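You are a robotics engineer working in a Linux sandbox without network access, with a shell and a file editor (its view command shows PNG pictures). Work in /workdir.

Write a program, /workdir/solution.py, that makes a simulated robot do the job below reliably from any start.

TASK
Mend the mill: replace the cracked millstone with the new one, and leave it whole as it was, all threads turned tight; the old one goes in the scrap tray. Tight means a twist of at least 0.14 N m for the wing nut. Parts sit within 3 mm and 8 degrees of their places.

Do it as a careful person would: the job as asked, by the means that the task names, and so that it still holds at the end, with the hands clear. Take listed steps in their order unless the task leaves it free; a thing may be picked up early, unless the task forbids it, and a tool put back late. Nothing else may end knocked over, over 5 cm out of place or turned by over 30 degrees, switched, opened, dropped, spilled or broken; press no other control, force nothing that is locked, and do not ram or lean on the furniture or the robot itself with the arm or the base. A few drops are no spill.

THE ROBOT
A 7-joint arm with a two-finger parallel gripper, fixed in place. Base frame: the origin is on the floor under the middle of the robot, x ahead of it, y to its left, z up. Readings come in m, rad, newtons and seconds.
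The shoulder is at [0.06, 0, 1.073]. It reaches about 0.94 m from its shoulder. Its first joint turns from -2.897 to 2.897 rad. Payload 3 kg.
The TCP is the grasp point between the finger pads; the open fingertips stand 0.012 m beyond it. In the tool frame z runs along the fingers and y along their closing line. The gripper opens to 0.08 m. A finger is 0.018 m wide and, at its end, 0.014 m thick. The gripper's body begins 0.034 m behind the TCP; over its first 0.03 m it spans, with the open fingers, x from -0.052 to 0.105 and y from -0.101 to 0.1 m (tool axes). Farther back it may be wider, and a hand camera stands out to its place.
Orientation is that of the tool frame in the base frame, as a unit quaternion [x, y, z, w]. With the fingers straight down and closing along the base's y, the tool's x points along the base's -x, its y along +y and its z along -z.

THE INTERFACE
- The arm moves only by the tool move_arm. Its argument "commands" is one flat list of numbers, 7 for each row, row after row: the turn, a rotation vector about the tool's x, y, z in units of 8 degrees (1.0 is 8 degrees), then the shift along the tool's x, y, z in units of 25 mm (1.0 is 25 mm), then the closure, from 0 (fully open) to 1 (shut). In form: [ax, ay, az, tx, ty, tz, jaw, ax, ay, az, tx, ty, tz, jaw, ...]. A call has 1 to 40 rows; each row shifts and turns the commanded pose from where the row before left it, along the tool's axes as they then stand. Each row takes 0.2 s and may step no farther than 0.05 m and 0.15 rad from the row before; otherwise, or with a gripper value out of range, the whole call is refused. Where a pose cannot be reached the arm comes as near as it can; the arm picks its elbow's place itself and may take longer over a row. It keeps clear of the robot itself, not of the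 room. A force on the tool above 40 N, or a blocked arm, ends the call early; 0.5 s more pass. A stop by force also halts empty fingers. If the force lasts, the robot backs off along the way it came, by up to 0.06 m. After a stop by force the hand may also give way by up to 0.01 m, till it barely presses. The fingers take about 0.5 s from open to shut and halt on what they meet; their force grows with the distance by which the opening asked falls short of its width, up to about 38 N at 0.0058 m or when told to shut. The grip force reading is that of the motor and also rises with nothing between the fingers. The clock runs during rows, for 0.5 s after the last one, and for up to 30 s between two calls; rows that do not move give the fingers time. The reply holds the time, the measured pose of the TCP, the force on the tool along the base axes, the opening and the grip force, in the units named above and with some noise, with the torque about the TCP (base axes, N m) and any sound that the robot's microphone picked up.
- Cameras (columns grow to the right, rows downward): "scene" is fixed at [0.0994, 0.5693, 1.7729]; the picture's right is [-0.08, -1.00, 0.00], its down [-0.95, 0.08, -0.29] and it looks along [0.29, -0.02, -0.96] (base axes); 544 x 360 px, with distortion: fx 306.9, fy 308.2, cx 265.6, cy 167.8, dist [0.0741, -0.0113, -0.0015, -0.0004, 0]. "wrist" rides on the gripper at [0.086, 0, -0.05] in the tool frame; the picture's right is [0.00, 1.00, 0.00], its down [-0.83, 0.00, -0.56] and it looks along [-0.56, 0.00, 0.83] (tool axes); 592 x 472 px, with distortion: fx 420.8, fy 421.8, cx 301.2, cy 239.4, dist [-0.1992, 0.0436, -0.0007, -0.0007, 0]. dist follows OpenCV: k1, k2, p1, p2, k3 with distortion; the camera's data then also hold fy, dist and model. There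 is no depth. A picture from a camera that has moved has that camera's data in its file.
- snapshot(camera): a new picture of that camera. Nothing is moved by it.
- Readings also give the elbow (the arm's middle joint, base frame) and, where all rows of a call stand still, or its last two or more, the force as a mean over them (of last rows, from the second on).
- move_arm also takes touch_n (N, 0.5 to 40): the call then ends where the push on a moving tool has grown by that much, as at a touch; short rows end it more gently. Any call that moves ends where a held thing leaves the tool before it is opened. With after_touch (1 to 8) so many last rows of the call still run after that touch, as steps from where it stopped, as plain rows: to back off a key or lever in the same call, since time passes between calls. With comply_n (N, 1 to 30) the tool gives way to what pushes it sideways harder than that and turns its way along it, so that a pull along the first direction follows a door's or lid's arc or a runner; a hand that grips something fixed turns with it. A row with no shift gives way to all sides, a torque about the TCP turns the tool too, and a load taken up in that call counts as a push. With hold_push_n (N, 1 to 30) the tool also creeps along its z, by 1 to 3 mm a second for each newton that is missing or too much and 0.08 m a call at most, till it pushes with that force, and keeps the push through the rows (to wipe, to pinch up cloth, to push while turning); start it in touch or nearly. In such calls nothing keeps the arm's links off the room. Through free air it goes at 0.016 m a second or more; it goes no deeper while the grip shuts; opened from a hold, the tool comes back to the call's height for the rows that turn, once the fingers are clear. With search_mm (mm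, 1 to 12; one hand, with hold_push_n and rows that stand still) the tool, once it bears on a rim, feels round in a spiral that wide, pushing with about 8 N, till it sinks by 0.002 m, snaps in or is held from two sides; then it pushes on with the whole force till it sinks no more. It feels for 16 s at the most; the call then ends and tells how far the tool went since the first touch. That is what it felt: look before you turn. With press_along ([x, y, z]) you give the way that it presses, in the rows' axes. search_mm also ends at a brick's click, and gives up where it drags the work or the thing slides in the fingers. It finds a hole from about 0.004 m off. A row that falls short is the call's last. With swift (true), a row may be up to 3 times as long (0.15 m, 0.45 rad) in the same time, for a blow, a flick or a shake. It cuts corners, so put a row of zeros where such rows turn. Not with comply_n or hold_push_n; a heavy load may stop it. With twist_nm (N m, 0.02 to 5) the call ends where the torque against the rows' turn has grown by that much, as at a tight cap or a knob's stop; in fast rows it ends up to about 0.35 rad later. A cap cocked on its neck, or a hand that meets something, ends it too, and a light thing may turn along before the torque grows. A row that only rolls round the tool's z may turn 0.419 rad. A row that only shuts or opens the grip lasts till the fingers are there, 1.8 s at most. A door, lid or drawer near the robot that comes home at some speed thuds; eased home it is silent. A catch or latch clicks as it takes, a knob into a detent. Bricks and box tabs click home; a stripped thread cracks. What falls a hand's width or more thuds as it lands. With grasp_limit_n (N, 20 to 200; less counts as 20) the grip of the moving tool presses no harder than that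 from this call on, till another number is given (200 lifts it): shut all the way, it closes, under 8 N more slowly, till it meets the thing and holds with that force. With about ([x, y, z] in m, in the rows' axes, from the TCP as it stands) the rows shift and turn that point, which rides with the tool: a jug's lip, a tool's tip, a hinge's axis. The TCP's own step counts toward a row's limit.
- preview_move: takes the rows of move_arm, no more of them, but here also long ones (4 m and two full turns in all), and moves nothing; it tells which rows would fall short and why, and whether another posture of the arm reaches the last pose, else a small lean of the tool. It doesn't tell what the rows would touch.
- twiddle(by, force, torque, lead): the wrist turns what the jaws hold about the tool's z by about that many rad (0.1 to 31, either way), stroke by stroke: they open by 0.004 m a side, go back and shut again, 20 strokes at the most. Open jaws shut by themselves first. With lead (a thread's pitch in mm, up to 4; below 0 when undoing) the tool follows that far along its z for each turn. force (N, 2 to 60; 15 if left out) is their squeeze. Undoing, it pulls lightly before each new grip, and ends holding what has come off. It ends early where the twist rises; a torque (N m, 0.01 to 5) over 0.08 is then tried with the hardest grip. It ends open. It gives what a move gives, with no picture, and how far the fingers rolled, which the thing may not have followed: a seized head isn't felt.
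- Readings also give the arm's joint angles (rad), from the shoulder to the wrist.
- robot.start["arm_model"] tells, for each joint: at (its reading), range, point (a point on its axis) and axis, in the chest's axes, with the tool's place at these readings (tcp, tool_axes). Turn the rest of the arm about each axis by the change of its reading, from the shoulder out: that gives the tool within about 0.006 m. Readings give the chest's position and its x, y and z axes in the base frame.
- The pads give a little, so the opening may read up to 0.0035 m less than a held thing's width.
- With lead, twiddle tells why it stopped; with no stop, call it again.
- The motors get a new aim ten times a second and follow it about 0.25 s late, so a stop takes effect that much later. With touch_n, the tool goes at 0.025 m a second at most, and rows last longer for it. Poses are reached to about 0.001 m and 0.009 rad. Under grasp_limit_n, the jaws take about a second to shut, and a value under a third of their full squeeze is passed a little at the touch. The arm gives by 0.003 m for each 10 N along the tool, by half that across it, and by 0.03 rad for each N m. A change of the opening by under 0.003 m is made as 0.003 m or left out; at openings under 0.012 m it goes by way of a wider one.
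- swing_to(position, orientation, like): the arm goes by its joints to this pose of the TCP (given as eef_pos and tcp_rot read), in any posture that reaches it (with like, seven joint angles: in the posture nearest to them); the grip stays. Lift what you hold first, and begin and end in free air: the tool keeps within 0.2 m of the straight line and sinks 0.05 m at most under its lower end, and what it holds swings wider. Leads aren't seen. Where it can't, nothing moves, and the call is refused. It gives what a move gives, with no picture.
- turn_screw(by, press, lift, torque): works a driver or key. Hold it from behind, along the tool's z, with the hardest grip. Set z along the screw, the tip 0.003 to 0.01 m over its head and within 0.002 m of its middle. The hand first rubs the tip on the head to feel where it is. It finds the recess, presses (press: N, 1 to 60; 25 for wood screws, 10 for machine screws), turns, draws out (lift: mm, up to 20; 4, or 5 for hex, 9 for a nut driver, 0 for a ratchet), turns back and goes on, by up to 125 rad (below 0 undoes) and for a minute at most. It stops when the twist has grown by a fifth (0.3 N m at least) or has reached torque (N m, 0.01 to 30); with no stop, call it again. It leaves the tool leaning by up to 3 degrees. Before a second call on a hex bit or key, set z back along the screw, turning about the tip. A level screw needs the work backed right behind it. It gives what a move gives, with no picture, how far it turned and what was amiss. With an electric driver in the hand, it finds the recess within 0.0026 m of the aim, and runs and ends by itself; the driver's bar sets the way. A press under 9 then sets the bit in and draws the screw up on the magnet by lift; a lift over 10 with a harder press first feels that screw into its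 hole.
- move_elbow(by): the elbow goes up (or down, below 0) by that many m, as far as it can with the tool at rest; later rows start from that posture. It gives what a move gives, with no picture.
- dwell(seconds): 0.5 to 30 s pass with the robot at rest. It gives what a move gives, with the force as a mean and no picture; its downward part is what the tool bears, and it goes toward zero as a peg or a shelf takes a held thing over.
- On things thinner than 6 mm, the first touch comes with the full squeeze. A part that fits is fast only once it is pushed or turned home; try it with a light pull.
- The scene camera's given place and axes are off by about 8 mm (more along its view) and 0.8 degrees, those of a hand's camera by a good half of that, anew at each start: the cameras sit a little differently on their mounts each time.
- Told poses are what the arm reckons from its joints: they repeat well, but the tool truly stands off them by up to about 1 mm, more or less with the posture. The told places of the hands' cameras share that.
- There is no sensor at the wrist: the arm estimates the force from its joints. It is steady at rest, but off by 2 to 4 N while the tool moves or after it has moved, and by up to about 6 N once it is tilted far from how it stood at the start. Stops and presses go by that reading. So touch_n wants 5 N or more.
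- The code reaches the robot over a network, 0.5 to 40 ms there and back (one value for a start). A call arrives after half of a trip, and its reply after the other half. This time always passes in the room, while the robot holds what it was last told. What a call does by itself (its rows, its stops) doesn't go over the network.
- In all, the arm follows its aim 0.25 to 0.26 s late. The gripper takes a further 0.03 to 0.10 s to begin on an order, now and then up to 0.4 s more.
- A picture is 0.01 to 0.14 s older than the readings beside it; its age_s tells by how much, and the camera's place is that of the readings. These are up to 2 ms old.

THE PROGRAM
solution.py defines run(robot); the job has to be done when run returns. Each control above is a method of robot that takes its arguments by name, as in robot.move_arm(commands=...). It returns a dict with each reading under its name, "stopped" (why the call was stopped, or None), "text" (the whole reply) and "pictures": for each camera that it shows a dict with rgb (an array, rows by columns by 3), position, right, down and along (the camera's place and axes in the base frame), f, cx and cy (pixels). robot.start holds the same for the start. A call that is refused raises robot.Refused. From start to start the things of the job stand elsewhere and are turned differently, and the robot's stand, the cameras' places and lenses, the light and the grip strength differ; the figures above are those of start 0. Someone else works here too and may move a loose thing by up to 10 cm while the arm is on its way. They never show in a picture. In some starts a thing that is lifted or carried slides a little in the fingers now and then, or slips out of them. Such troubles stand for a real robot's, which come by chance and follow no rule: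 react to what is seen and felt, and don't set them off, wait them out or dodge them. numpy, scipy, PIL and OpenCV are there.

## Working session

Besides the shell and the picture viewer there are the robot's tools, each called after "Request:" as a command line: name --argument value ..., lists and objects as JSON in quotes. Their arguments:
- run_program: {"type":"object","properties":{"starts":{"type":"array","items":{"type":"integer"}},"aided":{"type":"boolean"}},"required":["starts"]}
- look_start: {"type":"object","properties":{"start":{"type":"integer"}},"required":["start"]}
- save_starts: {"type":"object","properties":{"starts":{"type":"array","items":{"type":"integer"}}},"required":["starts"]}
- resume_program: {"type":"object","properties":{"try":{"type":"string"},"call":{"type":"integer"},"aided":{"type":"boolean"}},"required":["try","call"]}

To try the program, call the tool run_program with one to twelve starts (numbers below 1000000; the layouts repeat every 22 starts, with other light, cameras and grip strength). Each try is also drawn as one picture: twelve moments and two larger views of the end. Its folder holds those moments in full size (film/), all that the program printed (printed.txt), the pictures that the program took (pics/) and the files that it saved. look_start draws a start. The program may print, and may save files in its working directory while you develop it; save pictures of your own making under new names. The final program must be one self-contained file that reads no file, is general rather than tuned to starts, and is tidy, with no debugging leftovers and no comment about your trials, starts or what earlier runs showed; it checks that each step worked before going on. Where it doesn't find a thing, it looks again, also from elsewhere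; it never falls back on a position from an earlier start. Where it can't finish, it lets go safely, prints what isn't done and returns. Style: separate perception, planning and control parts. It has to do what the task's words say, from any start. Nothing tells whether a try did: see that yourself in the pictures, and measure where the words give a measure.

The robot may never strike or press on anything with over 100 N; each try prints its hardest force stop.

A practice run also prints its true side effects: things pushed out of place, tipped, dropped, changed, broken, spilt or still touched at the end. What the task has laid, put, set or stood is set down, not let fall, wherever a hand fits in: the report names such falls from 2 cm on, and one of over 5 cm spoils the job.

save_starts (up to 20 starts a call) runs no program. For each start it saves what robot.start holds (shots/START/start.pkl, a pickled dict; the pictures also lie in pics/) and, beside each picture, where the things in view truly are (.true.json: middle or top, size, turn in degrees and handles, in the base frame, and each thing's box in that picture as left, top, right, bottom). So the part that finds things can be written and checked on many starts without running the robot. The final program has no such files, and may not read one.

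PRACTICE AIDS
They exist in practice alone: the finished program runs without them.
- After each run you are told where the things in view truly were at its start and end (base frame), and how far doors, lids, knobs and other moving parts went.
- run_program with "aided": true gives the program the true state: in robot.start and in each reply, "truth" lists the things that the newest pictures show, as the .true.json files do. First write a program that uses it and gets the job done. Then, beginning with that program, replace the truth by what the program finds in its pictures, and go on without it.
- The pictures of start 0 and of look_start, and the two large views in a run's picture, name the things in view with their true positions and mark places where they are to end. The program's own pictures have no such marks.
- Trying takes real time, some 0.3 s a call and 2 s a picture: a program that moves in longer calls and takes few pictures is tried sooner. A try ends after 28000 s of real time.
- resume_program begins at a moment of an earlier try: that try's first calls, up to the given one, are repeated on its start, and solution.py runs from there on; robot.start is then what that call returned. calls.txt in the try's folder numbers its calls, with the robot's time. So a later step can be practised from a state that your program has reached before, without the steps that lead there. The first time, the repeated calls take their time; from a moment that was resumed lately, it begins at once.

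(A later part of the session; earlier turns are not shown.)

```bash
cd /workdir; cat src/40* src/45* src/50*
```

```text
# ---------------------------------------------------------------- planning

class Kinematics:
    """The arm's model; it works on many postures at once."""

    SWIVELS = np.arange(-1.6, 1.7, 0.4)

    def __init__(self, start):
        model = start['arm_model']
        chest = frame(start['chest position'], np.transpose(start['chest axes']))
        self.zero = np.array(model['at'])
        self.low, self.high = np.transpose(model['range'])
        self.low[3:6], self.high[4] = (0.5, -2.1, 0.1), 2.1     # keeps the elbow up and the wrist from flipping
        self.points = carry(chest, model['point'])
        self.axes = (model['axis'] / length(model['axis'])[:, None]) @ chest[:3, :3].T
        self.tool = chest @ frame(model['tcp'], np.transpose(model['tool_axes']))

    def forward(self, joints):
        """Tool poses, and a point on each joint's axis with its direction."""
        pose, step = np.tile(np.eye(4), (2, len(joints), 1, 1))
        points, axes = [], []
        for point, axis, angles in zip(self.points, self.axes, (joints - self.zero).T):
            points.append(pose[:, :3, :3] @ point + pose[:, :3, 3])
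            axes.append(pose[:, :3, :3] @ axis)
            step[:, :3, :3] = turn(np.outer(angles, axis))
            step[:, :3, 3] = point - step[:, :3, :3] @ point
            pose = pose @ step
        return pose @ self.tool, np.stack(points, 1), np.stack(axes, 1)

    def solve(self, poses, joints, rounds):
        """Postures near joints that reach the poses, the third joint held, and their room to the limits."""
        for _ in range(rounds):
            tools, points, axes = self.forward(joints)
            errors = np.hstack([poses[:, :3, 3] - tools[:, :3, 3],
                                0.3 * turn_vector(poses[:, :3, :3] @ tools[:, :3, :3].swapaxes(1, 2))])
            rates = np.concatenate([np.cross(axes, tools[:, None, :3, 3] - points), 0.3 * axes], 2)
            rates[:, 2] = 0
            steps = np.linalg.solve(rates @ rates.swapaxes(1, 2) + 2e-4 * np.eye(7), rates @ errors[..., None])[..., 0]
            joints = joints + steps * 0.4 / np.abs(steps).max(1, keepdims=True).clip(0.4)
        middle = (self.low + self.high) / 2
        joints = middle + wrap(joints - middle)
        room = np.minimum(joints - self.low, self.high - joints).min(1)
        return joints, np.where(length(errors) < 0.001, room, -1)

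    def postures(self, stages):
        """For each series of nearby poses (stage, series), its easiest postures and the strain in them."""
        stages = np.repeat(stages, len(self.SWIVELS), 1)
        swivels = np.resize(self.SWIVELS, stages.shape[1])
        azimuths, across = bearing(stages[0, :, :3, 3]), stages[0, :, :3, 1]
        rolls = azimuths - np.arctan2(across[:, 1], across[:, 0]) + np.pi / 2
        seeds = np.column_stack(np.broadcast_arrays(azimuths - 0.7 * swivels, 0.3, swivels, 1.9, 0, 1, rolls))
        postures, rooms = [], []
        for stage in stages:
            joints, room = self.solve(stage, postures[-1] if postures else seeds, 8 if postures else 16)
            steady = np.abs(joints - postures[-1]).max(1) < 1.5 if postures else True
            postures.append(joints)
            rooms.append(np.where(steady, room, -1))
        room = np.min(rooms, 0)
        strain = np.where(room > 0.03, 0.05 / room.clip(0.03, 0.5) + 0.3 * swivels ** 2, np.inf)
        best = strain.reshape(-1, len(self.SWIVELS)).argmin(1) + np.arange(0, len(strain), len(self.SWIVELS))
        return np.array(postures)[:, best], strain[best]


def above(pose):
    """The pose from which the hand goes straight down to work at this one."""
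    return shifted(pose, UP * np.clip(TABLE + 0.19 - pose[2, 3], 0, 0.08))


def overhead(pose, height=0.25):
    """The pose raised above the mill's top, and drawn in to where the arm reaches at that height."""
    position = pose[:3, 3]
    inward = -heading(bearing(position)) * max(0, apart(position, SHOULDER) - 0.76)
    return shifted(pose, inward + UP * max(0, TABLE + height - position[2]))


def setting_lean(grip):
    """The hand's lean for setting down a part, as upright as the table lets it be; and the tilt that is left."""
    level = np.arctan2(grip[0, 2], -grip[2, 2])
    for tilt in rad([0, 90, -90, 180]):
        wanted = wrap(level + tilt)
        lean = np.clip(wanted, *LEANS)
        if abs(lean - wanted) < rad(22):
            return lean, abs(tilt) + abs(lean - wanted)


class Planner:
    """Chooses grasps, places and postures that the arm reaches with ease and with room around the hand."""

    AMPLE = 0.04

    def __init__(self, start, world):
        self.world, self.arm = world, Kinematics(start)
        self.palm = palm_shape().skin(0.01)
        self.ground = None

    def clearance(self, joints, opening, bodies):
        """For each posture, the least distance of the hand and the forearm from the bodies."""
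        tools, pivots, _ = self.arm.forward(joints)
        skin = np.vstack([self.palm, finger_shape(opening).skin(0.006)])
        points = skin @ tools[:, :3, :3].swapaxes(1, 2) + tools[:, None, :3, 3]
        forearm = np.stack([pivots[:, 4], 0.7 * pivots[:, 4] + 0.3 * pivots[:, 3]])
        room = np.minimum(self.AMPLE, forearm[..., 2].min(0) - TABLE - 0.075)
        for shape, pose in bodies:
            local, corners = carry(invert(pose), points), shape.corners()
            near = np.all((local > corners.min(0) - self.AMPLE) & (local < corners.max(0) + self.AMPLE), -1)
            np.minimum.at(room, np.nonzero(near)[0], shape.distance(local[near]))
            room = np.minimum(room, shape.distance(carry(invert(pose), forearm)).min(0) - 0.08)
        return room

    def costs(self, works, opening, part, on_spindle=False):
        """How awkward it is to handle a part at each of these tool poses; endless where it can't be done."""
        bodies = self.world.bodies(part, *([self.world.mill, *self.world.mounted()] if on_spindle else []))
        postures, costs = self.arm.postures([[stage(work) for work in works] for stage in (overhead, above, np.array)])
        reached = np.isfinite(costs)
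        if reached.any():
            room = np.min([self.clearance(joints[reached], opening, bodies) for joints in postures], 0)
            costs[reached] += np.where(room > 0.001, 0.003 / room.clip(0.001), np.inf)
        return costs

    @staticmethod
    def cheapest(options, costs, what):
        if not np.isfinite(costs).any():
            raise Setback(f'the hand cannot get at {what}')
        return options[int(np.argmin(costs))]

    def grasp(self, part, seat_yaw=None):
        """The best grasp of a part; with seat_yaw it also has to serve for seating it at that yaw."""
        opening = part.grasps[0].opening
        costs = self.costs([part.pose @ grasp.tool for grasp in part.grasps], opening, part,
                           part in self.world.mounted())
        if seat_yaw is not None:
            seat = self.world.on_spindle(part.seat, seat_yaw)
            costs += self.costs([seat @ grasp.tool for grasp in part.grasps], opening, part, True).clip(None, 3)
        return self.cheapest(part.grasps, costs, f'the {part.name}')

    def viewpoint(self, part):
        """A pose above which the camera has a close view of a part."""
        works = [frame(part.middle + 0.03 * UP, hand(yaw, rad(25))) for yaw in rad(np.arange(0, 360, 20))]
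        return self.cheapest(works, self.costs(works, OPEN, part), f'the {part.name}')

    def rescue(self, part):
        """The grasp of a fallen part that lets it be set down most upright."""
        point = carry(part.pose, part.crosswise.tool[:3, 3])
        point[2] = max(point[2], self.world.floor(point, part) + 0.015)
        axis = part.pose[:3, 2]
        yaws = np.arctan2(axis[1], axis[0]) + rad([0, 180])
        if abs(axis[2]) > 0.9:
            yaws = yaw_of(part.pose) + rad([-90, 90] if part is self.world.nut else np.arange(0, 360, 30))
        works = [frame(point, hand(yaw, lean)) for yaw in yaws for lean in np.linspace(*LEANS, 12)]
        tilts = np.array([setting_lean(invert(work) @ part.pose)[1] for work in works])
        work = self.cheapest(works, self.costs(works, part.crosswise.opening, part) + 3 * tilts, f'the {part.name}')
        return part.crosswise._replace(tool=invert(part.pose) @ work)

    def seating(self, part, yaw, leeway):
        """The yaw like this one at which the held part is best seated, if it is to turn by leeway either way."""
        yaws = yaw + np.arange(0, 2 * np.pi - 1e-6, part.symmetry)
        costs = sum(self.costs([self.world.on_spindle(part.seat, each + offset) @ invert(self.world.grip)
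                                for each in yaws], part.grasps[0].opening, part, True) for offset in (-leeway, leeway))
        return self.cheapest(yaws, costs + (yaws != yaw), 'the spindle')

    def parking(self, part, tool, opening):
        """A pose for the held part on bare table, near the mill and well away from all other things."""
        world = self.world
        points, room = self.ground.points[::6, ::6].reshape(-1, 3), self.ground.room[::6, ::6].ravel()
        for thing in world.standing():
            if thing in world.parts and thing not in world.mounted():
                room = np.minimum(room, apart(points, thing.middle) - 0.05)
        merit = 3 * room.clip(None, 0.11) - apart(points, world.mill.position)
        merit -= 10 * (room < 0.06) + 3 * (np.abs(apart(points, SHOULDER) - 0.56) - 0.12).clip(0)
        places, costs, lean = [], [], setting_lean(world.grip)[0]
        for index in np.argsort(-merit)[:8]:
            for angle in rad(np.arange(-180, 180, 30)):
                yaw = yaw_of(tool) + bearing(points[index]) - bearing(tool[:3, 3]) + angle
                place = frame(axes=hand(yaw, lean)) @ world.grip
                places.append(part.resting(shifted(place, points[index] - carry(place, part.spot)), TABLE))
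                costs.append(0.05 * abs(angle) - merit[index])
        costs += self.costs([place @ invert(world.grip) for place in places], opening, part)
        return self.cheapest(places, costs, 'a free place on the table')

    def in_tray(self, part, opening, yaws=rad(np.arange(0, 360, 10))):
        """A pose for the held part in the middle of the tray, tipped so that the palm clears the rim."""
        places = []
        for yaw in yaws:
            place = upright(self.world.tray.position, yaw)
            across = (place @ invert(self.world.grip))[:3, 1]
            places.append(part.resting(turned(place, -rad(10) * across, place[:3, 3]), TABLE + 0.004))
        costs = self.costs([place @ invert(self.world.grip) for place in places], opening, part)
        return self.cheapest(places, costs, 'the scrap tray')

    def route(self, pose, joints, work, later, stride):
        """The way to work: the pose to which the tool rises, then poses and postures at most stride (rad) apart."""
        routes = []
        for height in (0.25, 0.29, 0.33):
            first, last = overhead(pose, height), overhead(work, height)
            postures, strain = self.arm.postures([[stage] for stage in (last, above(work), work, *later)])
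            if not np.isfinite(strain[0]):
                continue
            start, goal = self.arm.solve(first[None], joints[None], 8)[0][0], postures[0, 0]
            stops = np.linspace(start, goal, int(np.abs(goal - start).max() / stride) + 2)
            lifted, room = self.arm.solve(np.array([overhead(tool, height) for tool in self.arm.forward(stops)[0]]), stops, 8)
            stops[1:-1] = np.where(room[:, None] > 0, lifted, stops)[1:-1]
            way = np.vstack([np.linspace(*leg, 6) for leg in zip(stops, stops[1:])])
            poses = [*self.arm.forward(stops)[0][1:-1], last]
            routes.append((self.clearance(way, OPEN, self.world.bodies()).min(), first, list(zip(poses, stops[1:]))))
            if routes[-1][0] > 0.025:
                break
        if not routes:
            raise Setback('the arm does not reach that far')
        return max(routes, key=lambda route: route[0])[1:]

    def sweep(self, centre):
        """Poses from which the hand camera sees the table, outward from the bearing centre."""
        return [frame(SHOULDER + 0.42 * heading(azimuth) + (TABLE + 0.46) * UP, hand(azimuth + np.pi, rad(4)))
                for azimuth in centre + rad([0, -35, 35, -70, 70])]

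    def round_the_mill(self, position):
        """Poses from which views of the mill tell how the camera sits on the hand."""
        return [overhead(frame(position, hand(bearing(position) + rad(yaw), rad(lean))), 0.26)
                for yaw, lean in ((290, 45), (310, 0), (220, 0), (130, 0), (60, 45))]

    def lookouts(self, point):
        """Poses from which to search for something that was last known to be at or over a point."""
        near = [overhead(frame(point, hand(bearing(point) + rad(yaw), rad(20))), 0.3) for yaw in (290, 75)]
        return near + self.sweep(bearing(point))


# ---------------------------------------------------------------- control

class Arm:
    """Moves the tool through poses given in the base frame, and holds the latest readings."""

    def __init__(self, robot):
        self.robot = robot
        self.opening = OPEN
        self._read(robot.start)

    def _read(self, reply):
        self.pose, self.joints = tool_pose(reply), np.array(reply['joint angles'])
        self.gap, self.twist = reply['finger_gap'], reply['moment'][2]
        self.stopped = reply.get('stopped')

    def _rows(self, start, goal, stride, roll):
        """Even steps from one pose to another; roll limits a step that turns about the tool's z alone."""
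        vector, shift = turn_vector(start[:3, :3].T @ goal[:3, :3]), goal[:3, 3] - start[:3, 3]
        limit = roll if length(vector[:2]) < 1e-6 else min(roll, 0.12)
        count = int(max(length(shift) / stride, length(vector) / limit)) + 1
        return [[*vector / count / rad(8), *shift @ start[:3, :3] @ turn(vector * row / count) / count / 0.025,
                 1 - self.opening / OPEN] for row in range(count)]

    def move(self, *poses, stride=0.025, roll=0.12, **options):
        """Go through the poses, which the tool truly reaches if nothing stops it; tells whether it went on."""
        rows = [row for leg in zip([self.pose, *poses], poses) for row in self._rows(*leg, stride, roll)]
        for first in range(0, len(rows), 40):
            self._read(self.robot.move_arm(commands=np.ravel(rows[first:first + 40]).tolist(), **options))
            if self.stopped:
                break
        return not self.stopped

    def grip(self, opening):
        self.opening = opening
        self._read(self.robot.move_arm(commands=[0.0] * 6 + [1 - opening / OPEN]))

    def swing(self, pose, posture):
        """Go to a pose by the joints; tells whether the robot found a way."""
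        orientation = Rotation.from_matrix(pose[:3, :3]).as_quat().tolist()
        try:
            self._read(self.robot.swing_to(position=pose[:3, 3].tolist(), orientation=orientation, like=posture.tolist()))
        except self.robot.Refused:
            return False
        return True
```

```bash
cd /workdir; cat src/60* src/65* src/70*; cat dev/shim.py
```

```text
class Handler:
    """Finds, takes, carries and sets down the parts, and checks each of these as it goes."""

    TOUCH = 10      # N

    def __init__(self, robot):
        self.world = World()
        self.arm = Arm(robot)
        self.eyes = Eyes(robot, self.world)
        self.planner = Planner(robot.start, self.world)
        self.grasp = None

    def look(self):
        return self.eyes.look(self.arm.gap)

    def check_hold(self):
        part = self.world.held
        if part and (self.arm.gap < 0.002 or 'left the tool' in (self.arm.stopped or '')):
            self.release()
            part.seen = False
            raise Setback(f'the {part.name} slipped out of the fingers')

    def check_arrival(self, pose):
        self.check_hold()
        if self.arm.stopped or length(pose[:3, 3] - self.arm.pose[:3, 3]) > 0.008:
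            raise Setback(f'the hand did not get where it should: {self.arm.stopped}')

    def move(self, *poses, **options):
        """Move through free air."""
        self.arm.move(*poses, **options)
        self.check_arrival(poses[-1])

    def feel(self, *poses, stride=0.004):
        """Move slowly, and stop at a touch; tells whether the way was free."""
        free = self.arm.move(*poses, stride=stride, roll=0.06, touch_n=self.TOUCH)
        self.check_hold()
        return free

    def swing(self, pose, posture):
        """Go by the joints to a posture; tells whether the robot found a way."""
        if not self.arm.swing(pose, posture):
            return False
        self.check_arrival(pose)
        return True

    def travel(self, work, later=()):
        """Go over all things to the pose above work, in a posture that also serves the later poses."""
        for stride in (1.0, 0.3):
            first, swings = self.planner.route(self.arm.pose, self.arm.joints, work, later, stride)
            if first[2, 3] > self.arm.pose[2, 3] + 0.005:
                self.move(above(self.arm.pose), first)
            if all(self.swing(*each) for each in swings):
                break
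        else:
            raise Setback('the arm finds no way there')
        if self.arm.pose[2, 3] > work[2, 3] + 0.005:
            self.move(above(work))

    def confirm(self, thing, view=None):
        """See that a thing is where it should be, and refine its pose."""
        if not self.eyes.follow(view or self.look(), thing):
            thing.seen = False
            raise Setback(f'the {thing.name} is not where it was')

    def find(self, thing):
        """Search for a thing that has gone missing, from one place after another."""
        if thing.seen:
            return
        for lookout in self.planner.lookouts(thing.position):
            self.travel(lookout)
            if self.eyes.search(self.look(), thing):
                return
        raise Setback(f'the {thing.name} is nowhere to be seen')

    def reach(self, part, grasp):
        """Bring the open fingers around a part."""
        self.grasp = grasp
        self.travel(part.pose @ grasp.tool)
        self.arm.grip(grasp.opening)
        self.confirm(part)
        self.move(above(part.pose @ grasp.tool))
        self.feel(part.pose @ grasp.tool)
        self.confirm(part)
        self.feel(part.pose @ grasp.tool)
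        if length((part.pose @ grasp.tool - self.arm.pose)[:3, 3]) > 0.002:
            raise Setback(f'something keeps the fingers off the {part.name}')

    def close(self, part):
        """Shut the fingers on a part, which they centre between them."""
        self.arm.grip(0)
        if abs(self.arm.gap - self.grasp.width) > 0.005:
            self.arm.grip(self.grasp.opening)
            part.seen = False
            raise Setback(f'the fingers missed the {part.name}')
        self.world.held, self.world.grip = part, invert(self.arm.pose) @ part.pose
        self.world.grip[1, 3] = invert(self.grasp.tool)[1, 3]

    def holding(self, pose):
        """The tool's pose that brings the held part to this one."""
        return pose @ invert(self.world.grip)

    def release(self, opening=None):
        part, self.world.held = self.world.held, None
        part.pose = self.arm.pose @ self.world.grip
        self.arm.grip(opening or self.grasp.opening)

    def draw_off(self, part):
        """If the held part is on the spindle, level it and lift it clear."""
        for _ in range(6):
            pose = self.arm.pose @ self.world.grip
            height, yaw = pose[2, 3] - self.world.mill.position[2], yaw_of(pose)
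            if apart(pose[:3, 3], self.world.mill.position) > 0.008 or height > SPINDLE_TIP + 0.006:
                return
            self.feel(*[self.holding(self.world.on_spindle(each, yaw)) for each in (height, SPINDLE_TIP + 0.008)])
        raise Setback(f'the {part.name} sticks on the spindle')

    def stand_up(self, part):
        """Take a fallen part and set it down on a free place, as upright as one move can bring it."""
        self.travel(self.planner.viewpoint(part))
        if not self.eyes.pick_out([self.look()], part):
            part.seen = False
            raise Setback(f'the {part.name} is not where it was')
        if part.fallen:
            self.grasp = self.planner.rescue(part)
            self.travel(part.pose @ self.grasp.tool)
            self.arm.grip(self.grasp.opening)
            for _ in range(2):
                self.feel(part.pose @ self.grasp.tool)
            self.close(part)
            self.park()

    def take(self, part, seat_yaw=None):
        """Get a part into the hand and free of the mill, wherever it is."""
        self.find(part)
        for _ in range(4):
            if part.fallen:
                self.stand_up(part)
        if part.fallen:
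            raise Setback(f'the {part.name} does not stay upright')
        self.reach(part, self.planner.grasp(part, seat_yaw))
        self.close(part)
        self.draw_off(part)

    def lower(self, part, place, opening=None):
        """Set the held part down at a place below the hand, let go, and see where it has come to rest."""
        self.move(above(self.holding(place)))
        for _ in range(3):
            if self.feel(self.holding(shifted(place, -0.002 * UP))):
                break
        if self.arm.pose[2, 3] > self.holding(place)[2, 3] + 0.025:
            self.planner.ground.block(place[:3, 3])
            raise Setback(f'the {part.name} meets something above its place')
        self.release(opening)
        self.move(above(self.arm.pose))
        part.pose = upright([*part.position[:2], self.world.floor(part.position, part)], yaw_of(part.pose))
        part.seen = tilt_of(place) < rad(45) and self.eyes.follow(self.look(), part)
        self.find(part)

    def park(self):
        """Set what the hand holds down on a free place of the table."""
        part = self.world.held
        self.draw_off(part)
        place = self.planner.parking(part, self.arm.pose, self.grasp.opening)
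        work, middle = self.holding(place), carry(place, part.spot)
        self.travel(work)
        view = self.look()
        if not self.eyes.is_bare(view, [*middle[:2], TABLE]):
            self.planner.ground.block(middle)
            raise Setback('something lies on the place that was free')
        self.eyes.measure_grip(view)
        self.lower(part, part.resting(work @ self.world.grip, TABLE))

    def thread(self, part, height, yaws):
        """Lower the held part down the spindle to a height; where it rides on its key, try the next yaw."""
        world = self.world
        self.find(world.mill)
        works = [self.holding(world.on_spindle(height, yaw)) for yaw in yaws]
        self.travel(works[0], works[1:])
        view = self.look()
        seen = self.eyes.measure_grip(view)
        self.confirm(world.mill, view)
        yaws = itertools.cycle(yaws)
        yaw = next(yaws)
        for _ in range(9):
            slip = pose_error(world.grip, invert(self.grasp.tool))
            if not seen or length(slip[:3]) > 0.008 or abs(slip[4]) > rad(10):
                break
            now = world.height(part)
            if now < height + 0.002:
                return
            start = max(now + 0.002, height + 0.009)
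            if now < height + 0.008:
                self.feel(self.holding(world.on_spindle(start, yaw)))
                yaw = next(yaws)
            for _ in range(2):
                self.feel(self.holding(world.on_spindle(min(start, SPINDLE_TIP + 0.005), yaw)))
            self.feel(self.holding(world.on_spindle(height - 0.001, yaw)))
            seen = self.eyes.measure_grip(self.look())
        raise Setback(f'the {part.name} did not go down the spindle')


class Wrench:
    """Turns the wing nut on the spindle by half-turn strokes of the wrist."""

    TIGHT = 0.6     # N m; well over what the task asks and the reading's noise
    STUCK = 1.3     # N m; more would drag the mill round

    def __init__(self, handler):
        self.handler, self.arm, self.world = handler, handler.arm, handler.world
        self.nut = handler.world.nut
        self.height, self.twists = None, []

    def angle(self, yaw):
        """A yaw of the hand, counted from the middle of the wrist's range."""
        return wrap(yaw - bearing(self.world.mill.position) - rad(228))

    def tool(self, height, angle):
        return self.world.on_spindle(height, angle - self.angle(0)) @ self.nut.grasps[0].tool

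    def reach(self):
        nut = self.nut
        self.handler.reach(nut, min(nut.grasps, key=lambda grasp: abs(self.angle(yaw_of(nut.pose @ grasp.tool)))))
        self.height = self.world.height(nut)

    def stroke(self, end, step, limit):
        """Grip the nut and turn it along its thread, step by step, till the hand is at the angle end.

        It stops short, and tells so, where the nut resists with more than limit (N m).
        """
        start = self.angle(yaw_of(self.arm.pose))
        self.handler.move(self.tool(self.height, start))
        self.twists.append(self.arm.twist)
        self.arm.grip(0)
        if abs(self.arm.gap - self.handler.grasp.width) > 0.005:
            self.arm.grip(self.handler.grasp.opening)
            self.nut.seen = False
            raise Setback('the fingers missed the wing nut')
        angles = np.linspace(start, end, int(abs(end - start) / step) + 2)
        for before, angle in zip(angles, angles[1:]):
            self.height = max(self.height + (angle - before) * PITCH / (2 * np.pi), self.nut.seat)
            self.handler.move(self.tool(self.height, angle), roll=0.25)
            self.nut.pose = self.arm.pose @ invert(self.handler.grasp.tool)
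            if np.sign(start - end) * (self.arm.twist - np.median(self.twists)) > limit:
                self.arm.grip(self.handler.grasp.opening)
                return False
            self.twists.append(self.arm.twist)
        return True

    def wind_back(self, end):
        """Open the fingers and turn the empty hand back to the angle end."""
        self.arm.grip(self.handler.grasp.opening)
        angles = np.linspace(self.angle(yaw_of(self.arm.pose)), end, 3)
        self.handler.move(*[self.tool(self.height, angle) for angle in angles], roll=0.4)

    def is_loose(self):
        """Whether the gripped nut follows a light pull."""
        start = self.arm.pose
        self.arm.move(shifted(start, 0.004 * UP), stride=0.002)
        rise = self.arm.pose[2, 3] - start[2, 3]
        self.arm.move(shifted(self.arm.pose, -0.004 * UP), stride=0.002)
        return rise > 0.0025

    def undo(self):
        """Unscrew the nut; it ends in the hand."""
        self.reach()
        for _ in range(24):
            if not self.stroke(np.pi / 2, rad(45), self.STUCK):
                raise Setback('the wing nut does not turn')
            if self.height > THREAD_TOP - 0.002 and self.is_loose():
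                self.handler.close(self.nut)
                return
            self.wind_back(-np.pi / 2)
        raise Setback('the wing nut does not come off')

    def start(self):
        """Set the held nut on the thread and let go of it."""
        yaw = yaw_of(self.tool(0, np.pi / 2) @ self.world.grip)
        self.handler.thread(self.nut, THREAD_TOP, [yaw])
        self.handler.release()
        self.height = THREAD_TOP - 0.001

    def tighten(self):
        """Screw the nut down till it resists; the fingers are around it and end open."""
        for _ in range(24):
            if not self.stroke(-np.pi / 2, rad(11), self.TIGHT):
                return
            self.wind_back(np.pi / 2)
        raise Setback('the wing nut turns on without getting tight')


# ---------------------------------------------------------------- the job

class Job:
    """The steps of the repair; each can start over from whatever state a setback has left."""

    ATTEMPTS = 6

    def __init__(self, robot):
        self.handler = Handler(robot)
        self.wrench = Wrench(self.handler)
        self.world, self.eyes, self.planner = self.handler.world, self.handler.eyes, self.handler.planner

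    def steps(self):
        world = self.world
        return [('find the mill, the new stone and the tray', self.survey),
                ('take off the wing nut', lambda: self.take_off(world.nut)),
                ('take off the crank', lambda: self.take_off(world.crank)),
                ('take off the runner', lambda: self.take_off(world.runner)),
                ('put the cracked stone in the scrap tray', self.scrap),
                ('fit the new stone', lambda: self.fit(world.new, world.mill, [0, -20, 20])),
                ('fit the runner', lambda: self.fit(world.runner, world.mill, [0])),
                ('fit the crank', lambda: self.fit(world.crank, world.runner, [0, -3, 3, -6, 6])),
                ('screw the wing nut tight', self.screw_on),
                ('draw the hand back', self.draw_back)]

    def view_from(self, pose):
        self.handler.travel(pose)
        return self.handler.look()

    def survey(self):
        world, whole, views = self.world, self.world.whole_mill(), []
        for thing in world.standing():
            thing.seen = False
        for pose in self.planner.sweep(self.eyes.scene_bearing()):
            views.append(self.view_from(pose))
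            if len(views) >= 3 and self.eyes.pick_out(views, whole):
                break
        else:
            raise Setback('the mill is nowhere to be seen')
        self.eyes.calibrate([self.view_from(pose) for pose in self.planner.round_the_mill(whole.position)], whole)
        self.planner.ground = Ground(views, world.bodies())
        fitting, world.leaflet.pose = self.planner.ground.notch(world.leaflet.shape.corners()[:, 0].max())
        world.leaflet.seen = fitting > 0.6
        for thing in (world.tray, world.new):
            if not self.eyes.pick_out(views, thing):
                thing.pose = shifted(world.mill.pose, -0.15 * heading(bearing(world.mill.position)))
                self.handler.find(thing)

    def take_off(self, part):
        self.handler.find(part)
        if part in self.world.mounted():
            if part is self.world.nut:
                self.wrench.undo()
            else:
                self.handler.take(part)
            self.handler.park()

    def scrap(self):
        world, handler, opening = self.world, self.handler, 0.068
        handler.take(world.old)
        handler.find(world.tray)
        handler.travel(handler.holding(self.planner.in_tray(world.old, opening)))
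        view = handler.look()
        self.eyes.measure_grip(view)
        handler.confirm(world.tray, view)
        yaw = yaw_of(world.old.pose)
        handler.lower(world.old, self.planner.in_tray(world.old, opening, [yaw]), opening)

    def fit(self, part, mate, offsets):
        """Seat a part in line with the one whose key it takes, trying these offsets (degrees) in turn."""
        world, handler = self.world, self.handler
        handler.take(part, yaw_of(mate.pose) if part is world.runner else None)
        yaw = self.planner.seating(part, yaw_of(mate.pose), rad(max(offsets)))
        handler.thread(part, part.seat, yaw + rad(offsets))
        handler.release()
        handler.move(above(handler.arm.pose))
        handler.confirm(part)
        if world.height(part) > part.seat + 0.0045:
            raise Setback(f'the {part.name} is not on its seat')

    def screw_on(self):
        world, handler, nut = self.world, self.handler, self.world.nut
        handler.find(nut)
        if nut in world.mounted():
            self.wrench.reach()
        else:
            handler.take(nut)
            self.wrench.start()
        self.wrench.tighten()
        handler.move(above(handler.arm.pose))
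        handler.confirm(nut)
        if world.height(nut) > nut.seat + 0.002:
            raise Setback('the wing nut is not down on the crank')

    def draw_back(self):
        self.handler.travel(self.planner.sweep(bearing(self.world.mill.position))[0])

    def attempt(self, name, step):
        """Carry out a step, starting over after each setback; tells whether it worked."""
        for _ in range(self.ATTEMPTS):
            try:
                if self.world.held:
                    self.handler.park()
                step()
                return True
            except (Setback, self.handler.arm.robot.Refused) as setback:
                print(f'{name}: {setback}')
        return False


def run(robot):
    job = Job(robot)
    steps = job.steps()
    for number, (name, step) in enumerate(steps):
        if not job.attempt(name, step):
            job.attempt(*steps[-1])
            print('Not done:', '; '.join(name for name, _ in steps[number:]))
            return
    print('The mill is mended.')


# ================= dev shim
import pickle, time, builtins, traceback
_log = open('log.txt', 'w')
def L(*a):
    print(*a, file=_log); _log.flush()
def mm(v): return '[' + ' '.join('%.1f' % x for x in np.ravel(v) * 1000) + ']'
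def dg(v): return '[' + ' '.join('%.1f' % x for x in np.degrees(np.ravel(v))) + ']'
_print = builtins.print
def print(*a, **k):
    _print(*a, **k)
    if 'file' not in k: _print('#####', *a, file=_log)
class Spy:
    def __init__(s, robot):
        s.r = robot; s.start = robot.start; s.Refused = robot.Refused; s.n = 0; s.calls = 0; s.truth = None; s.t = 0; s.job = None
    def __getattr__(s, name):
        f = getattr(s.r, name)
        def call(**k):
            try: r = f(**k)
            except s.Refused as e:
                L('   refused', name, e, np.round(k.get('like', []), 2)); raise
            s.calls += 1
            if name == 'snapshot':
                d = dict(r['pictures'][k['camera']]); s.truth = d['truth'] = r.get('truth'); d['gap'] = s.job.handler.arm.gap
                d['corr'] = s.job.eyes.mount.correction; d['told'] = s.job.eyes.mount.told; d['chroma'] = s.job.eyes.table_chroma
                w = s.job.world; d['world'] = {t.name: (t.pose, t.seen) for t in (w.mill, w.tray, w.leaflet, *w.parts)}; d['held'] = w.held and w.held.name; d['grip'] = w.grip
                d['rgb'] = cv2.imencode('.png', d['rgb'])[1]
                pickle.dump(d, open('%03d.pkl' % s.n, 'wb')); L('c%d pic %03d' % (s.calls, s.n)); s.n += 1
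            else:
                s.t = r['time_s']; o = {a: b for a, b in k.items() if a not in ('commands', 'position', 'orientation', 'like')}
                L('c%d t%.1f %s%s%s p%s g%.1f F%s Mz%.2f %s %s %s' % (s.calls, s.t, name[:5], len(k.get('commands', [])) // 7 or '', o or '', mm(r['eef_pos']), r['finger_gap'] * 1e3,
                  np.round(r['wrist_force']).astype(int).tolist(), r['moment'][2], np.round(r['joint angles'], 2).tolist() if name == 'swing_to' else 'q3 %.2f q7 %.2f' % (r['joint angles'][2], r['joint angles'][6]), r['stopped'] or '', r.get('heard') or ''))
            return r
        return call
_NAMES = {'mill': 'seed mill foot', 'new stone': 'new millstone', 'cracked stone': 'cracked millstone', 'runner': 'runner stone', 'crank': 'mill crank', 'wing nut': 'wing nut', 'scrap tray': 'scrap tray'}
_MID = {'mill': [0, 0, .075], 'new stone': [0, 0, .01], 'cracked stone': [0, 0, .01], 'runner': [0, 0, .014], 'crank': [.0415, 0, .024], 'wing nut': [0, 0, .0122], 'scrap tray': [0, 0, .004]}
_run = run
RESUME = None
def EXPERIMENT(job): pass
def run(robot):
    spy = Spy(robot)
    if RESUME:
        spy.start = dict(spy.start); spy.start['pictures'] = {c: robot.snapshot(camera=c)['pictures'][c] for c in ('wrist', 'scene')}
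    acc = Eyes.accept
    def accept(self, thing, seen):
        ok = acc(self, thing, seen); tr = ''
        for x in (spy.truth or []):
            if x['name'] == _NAMES.get(thing.name):
                c = x.get('centre', x.get('top')); tr = 'ERR %s yaw %s truetilt %s' % (mm(carry(seen.pose, _MID[thing.name]) - c), dg(wrap(yaw_of(seen.pose) - rad(x['yaw']), thing.symmetry)), x.get('tilt'))
        g = ''
        if thing is self.world.held:
            e = pose_error(invert(spy.job.handler.arm.pose) @ seen.pose, invert(spy.job.handler.grasp.tool)); g = 'slip %s %s' % (mm(e[:3]), dg(e[3:]))
        L('      SEE %s q%.2f %s yaw%s tilt%s %s %s %s' % (thing.name, seen.quality, mm(seen.pose[:3, 3]), dg(yaw_of(seen.pose)), dg(tilt_of(seen.pose)), tr, g, '' if ok else 'REJECTED'))
        return ok
    Eyes.accept = accept
    att = Job.attempt
    def attempt(self, name, step):
        L('=====', name); return att(self, name, step)
    Job.attempt = attempt
    ini = Job.__init__
    def init(self, r):
        spy.job = self; ini(self, r)
    Job.__init__ = init
    if RESUME:
        stp = Job.steps
        def steps(self):
            import base64, zlib
            d = pickle.loads(zlib.decompress(base64.b64decode(RESUME))); w = self.world
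            self.eyes.mount.told = d['told']; self.eyes.mount.correction = d['corr']; self.eyes.table_chroma = d['chroma']
            for t in (w.mill, w.tray, w.leaflet, *w.parts):
                t.pose, t.seen = d['world'][t.name]
                if t.name in d['lost']: t.seen = False
            g = self.planner.ground = Ground([], []); g.room = d['room']
            self.handler.arm.opening = min(OPEN, self.handler.arm.gap)
            return EXPERIMENT(self) or stp(self)[d['step']:]
        Job.steps = steps
    try:
        _run(spy)
    except Exception:
        L(traceback.format_exc()); raise
```

```bash
cd /workdir; cat dev/ctx.sh; cat dev/dv.py; cat dev/u2.py; cat dev/ed.py; cat dev/resume.py; for s in 1 2 3 4 5 6; do echo "--- $s"; cat runs/027_start$s/printed.txt; done
```

```text
# ctx.sh run before after [max]: context of setbacks, without swings
grep -v " swing " /workdir/runs/$1/log.txt | sed "s/{'touch_n': 10}/T/; s/stopped in row/STOP/; s/the force on the tool changed.*//" | grep -B$2 -A$3 -m${4:-9} "#####" | cut -c1-170
import pickle,glob,sys,time,os
_src=''.join(open(f).read() for f in sorted(glob.glob('/workdir/src/*.py')))
exec(compile(_src,'src','exec'))
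np.set_printoptions(precision=4,suppress=True,linewidth=170)
def truth(d,name):
    t=d['truth']
    if isinstance(t,dict):t=t['things']
    for x in t:
        if x['name']==name and 'centre' in x:return x
def mount_of(s):
    st=pickle.load(open(f'/workdir/shots/{s}/start.pkl','rb'));p=st['pictures']['wrist']
    tool=frame(st['eef_pos'],Rotation.from_quat(st['tcp_rot']).as_matrix())
    m=Mount(invert(tool)@camera_pose(p));m.chroma=commonest_chroma(p['rgb']);return m
def load(f,m):
    d=pickle.load(open(f,'rb'));v=View(d,m,m.chroma,d['gap']);v.d=d;v.name=f[-28:];return v
def overlay(v,bodies,scale=2,crop=None,gam=0.8,text=''):
    im=(255*(v.d['rgb'][:,:,::-1]/255.)**gam).astype(np.uint8)
    P=[]
    for i,(sh,T) in enumerate(bodies):
        m=v.edges(sh,T,bodies[i+1:]);P.append(v.project(carry(T,m[:,:3])))
    x0=y0=0;sx=scale
    if crop:
        A=np.vstack(P) if sum(map(len,P)) else np.array([[0,0],[592,472.]]);c=(A.max(0)+A.min(0))/2;h=max((A.max(0)-A.min(0)).max()/2+12,20);sx=crop/2/h;x0,y0=c-h
        im=cv2.warpAffine(im,np.array([[sx,0,-sx*x0],[0,sx,-sx*y0]]),(crop,crop),flags=cv2.INTER_CUBIC)
    else:im=cv2.warpAffine(im,np.array([[sx,0,0],[0,sx,0.]]),(int(592*sx),int(472*sx)),flags=cv2.INTER_CUBIC)
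    for k,p in enumerate(P):
        for x,y in p:cv2.circle(im,(int((x-x0)*sx*8),int((y-y0)*sx*8)),10,[(255,0,255),(0,255,0),(255,0,0),(0,0,255)][k%4],-1,cv2.LINE_AA,3)
    cv2.putText(im,getattr(v,'name','')+' '+text,(3,14),0,0.45,(0,255,255),1)
    return im
def sheet(ims,cols,out='/workdir/dev/a.png'):
    ims=list(ims)
    while len(ims)%cols:ims.append(np.zeros_like(ims[0]))
    cv2.imwrite(out,np.vstack([np.hstack(ims[i:i+cols]) for i in range(0,len(ims),cols)]))
def fitdims(make,dims,obs,free=None,spread=[.01]*3+[.1]*3,reaches=(6,5,4,3,3,2,2,2),sig=0.003,mounts=()):
    """obs: list of [views, pose, others(, spread)]; joint GN on dims + poses"""
    dims=dict(dims);free=free or list(dims);nd=len(free);d0=np.array([dims[k] for k in free]);g=[o[1] for o in obs]
    for reach in reaches:
        sh=make(**dims);N=nd+6*len(obs)+6*len(mounts);H=np.zeros((N,N));b=np.zeros(N)
        H[:nd,:nd]=np.eye(nd)/sig**2;b[:nd]=(d0-[dims[k] for k in free])/sig**2
        for j,mm in enumerate(mounts):
            ms=nd+6*len(obs)+6*j+np.arange(6);pr=1/np.square([.005]*3+[.01]*3);H[ms,ms]+=pr;b[ms]-=pr*pose_error(mm.correction,np.eye(4))
        alts=[make(**{**dims,k:dims[k]+2e-6}) for k in free]
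        for i,o in enumerate(obs):
            sl=np.r_[np.arange(nd),nd+6*i+np.arange(6)];pr=1/np.square(o[3] if len(o)>3 else spread)
            H[sl[nd:],sl[nd:]]+=pr;b[sl[nd:]]-=pr*pose_error(o[1],g[i])
            for v in o[0]:
                T=o[1];pts,off,slo,st=match_edges(v,sh,T,reach,o[2]);eye=carry(invert(T),v.eye)
                if len(pts)==0:continue
                loc=carry(invert(T),pts);J=[]
                from scipy.spatial import cKDTree
                for al in alts:
                    E=al.edges(eye)[:,:3];dd,ix=cKDTree(E).query(loc);dv=(E[ix]-loc)/2e-6;dv[dd>2e-5]=0
                    J.append((dv@T[:3,:3].T*slo).sum(1))
                J=J+[slo,np.cross(pts-T[:3,3],slo)];s2=sl
                if v.mount in mounts:
                    ax=v.told[:3,:3];J+=[-slo@ax,-np.cross(pts-v.eye,slo)@ax];s2=np.r_[sl,nd+6*len(obs)+6*list(mounts).index(v.mount)+np.arange(6)]
                J=np.column_stack(J);W=J.T*edge_weights(off,st,reach)*2/reach**2
                H[np.ix_(s2,s2)]+=W@J;b[s2]+=W@off
        x=np.linalg.solve(H,b)
        for k,dx in zip(free,x):dims[k]+=dx
        for i,o in enumerate(obs):o[1]=nudged(o[1],x[nd+6*i:nd+6*i+6])
        for j,mm in enumerate(mounts):mm.correction=nudged(mm.correction,x[nd+6*len(obs)+6*j:][:6])
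    sd=np.sqrt(np.diag(np.linalg.inv(H)))
    print(' '.join(f'{k}={dims[k]:.5f}({sd[i]*1e3:.2f})' for i,k in enumerate(free)))
    return dims
import json
def tr(s,name):
    fs=glob.glob(f'/workdir/shots/{s}/pics/*.true.json')+glob.glob(f'/workdir/shots/{(s+22)%44}/pics/*.true.json')
    for f in fs:
        for x in json.load(open(f))['things']:
            if x['name']==name:x.setdefault('centre',x.get('top'));return x
    return dict(centre=[0,0,0],yaw=0)
def pic(f):
    """a picture logged by the shim, with its world"""
    d=pickle.load(open(f,'rb'));d['rgb']=cv2.imdecode(d['rgb'],1);m=Mount(d['told']);m.correction=d['corr']
    d['chroma']=commonest_chroma(d['rgb']) if d['chroma'] is None else d['chroma'];v=View(d,m,d['chroma'],d['gap']);v.d=d;v.name=f[-22:]
    w=World()
    for t in (w.mill,w.tray,w.leaflet,*w.parts):
        t.pose,t.seen=d['world'][t.name]
        if t.name==d['held']:w.held=t
    w.grip=d['grip'];v.world=w;return v
def eyes_of(v):
    e=Eyes.__new__(Eyes);e.world=v.world;e.mount=v.mount;e.table_chroma=v.d['chroma'];return e
def start_of(s):return pickle.load(open(f'/workdir/shots/{s}/start.pkl','rb'))
exec(open('/workdir/dev/dv.py').read())
ims=[]
for f in sys.argv[1:]:
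    v=pic(f);ims.append(overlay(v,[],scale=1))
sheet(ims,min(3,len(ims)))
def sub(f,a,b):
    f='/workdir/'+f;s=open(f).read();assert s.count(a)==1,(f,a,s.count(a));open(f,'w').write(s.replace(a,b))
def between(f,a,b,new):
    f='/workdir/'+f;s=open(f).read();i=s.index(a);j=s.index(b,i+1) if b else len(s);open(f,'w').write(s[:i]+new+s[j:])
# usage: resume.py run_folder pic step [lost names...]  -> appends the state to solution.py
exec(open('/workdir/dev/dv.py').read())
import base64,zlib
r='/workdir/runs/'+sys.argv[1];v=pic(r+'/%03d.pkl'%int(sys.argv[2]));d=v.d
vs=[pic(r+'/%03d.pkl'%i) for i in range(3)]
for x in vs:x.mount=v.mount
w=pic(r+'/008.pkl').world;w.tray.seen=w.new.seen=w.leaflet.seen=False
st=dict(told=d['told'],corr=d['corr'],chroma=d['chroma'],world=d['world'],room=Ground(vs,w.bodies()).room,step=int(sys.argv[3]),lost=sys.argv[4:])
open('/workdir/solution.py','a').write('\nRESUME = %r\n'%base64.b64encode(zlib.compress(pickle.dumps(st))))
--- 1
take off the wing nut: the fingers missed the wing nut
take off the wing nut: the fingers missed the wing nut
take off the crank: the crank is not where it was
screw the wing nut tight: the hand did not get where it should: None
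screw the wing nut tight: the hand did not get where it should: None
The mill is mended.
--- 2
fit the new stone: the new stone is not where it was
fit the crank: the crank did not go down the spindle
fit the crank: the crank slipped out of the fingers
fit the crank: the crank is not where it was
fit the crank: the crank is not where it was
fit the crank: the crank is not where it was
fit the crank: the crank is not where it was
Not done: fit the crank; screw the wing nut tight; draw the hand back
--- 3
fit the runner: the runner is not where it was
screw the wing nut tight: the hand did not get where it should: None
screw the wing nut tight: the hand did not get where it should: None
The mill is mended.
--- 4
take off the crank: something keeps the fingers off the crank
take off the crank: the hand cannot get at the crank
take off the crank: the hand cannot get at the crank
take off the crank: the hand cannot get at the crank
take off the crank: the hand cannot get at the crank
take off the crank: the hand cannot get at the crank
Not done: take off the crank; take off the runner; put the cracked stone in the scrap tray; fit the new stone; fit the runner; fit the crank; screw the wing nut tight; draw the hand back
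--- 5
take off the crank: the crank is not where it was
screw the wing nut tight: the wing nut did not go down the spindle
screw the wing nut tight: the hand did not get where it should: None
screw the wing nut tight: row 1 steps farther than a row can; nothing moved
screw the wing nut tight: the hand did not get where it should: stopped in row 4: the held thing left the tool; the commanded pose is now the measured one
screw the wing nut tight: the hand did not get where it should: None
The mill is mended.
--- 6
find the mill, the new stone and the tray: the mill is not where it was first seen
find the mill, the new stone and the tray: the mill is not where it was first seen
find the mill, the new stone and the tray: the mill is not where it was first seen
find the mill, the new stone and the tray: the mill is not where it was first seen
find the mill, the new stone and the tray: the mill is not where it was first seen
find the mill, the new stone and the tray: the mill is not where it was first seen
draw the hand back: the arm finds no way there
draw the hand back: the arm finds no way there
draw the hand back: the arm finds no way there
draw the hand back: the arm finds no way there
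draw the hand back: the arm finds no way there
draw the hand back: the arm finds no way there
Not done: find the mill, the new stone and the tray; take off the wing nut; take off the crank; take off the runner; put the cracked stone in the scrap tray; fit the new stone; fit the runner; fit the crank; screw the wing nut tight; draw the hand back
```

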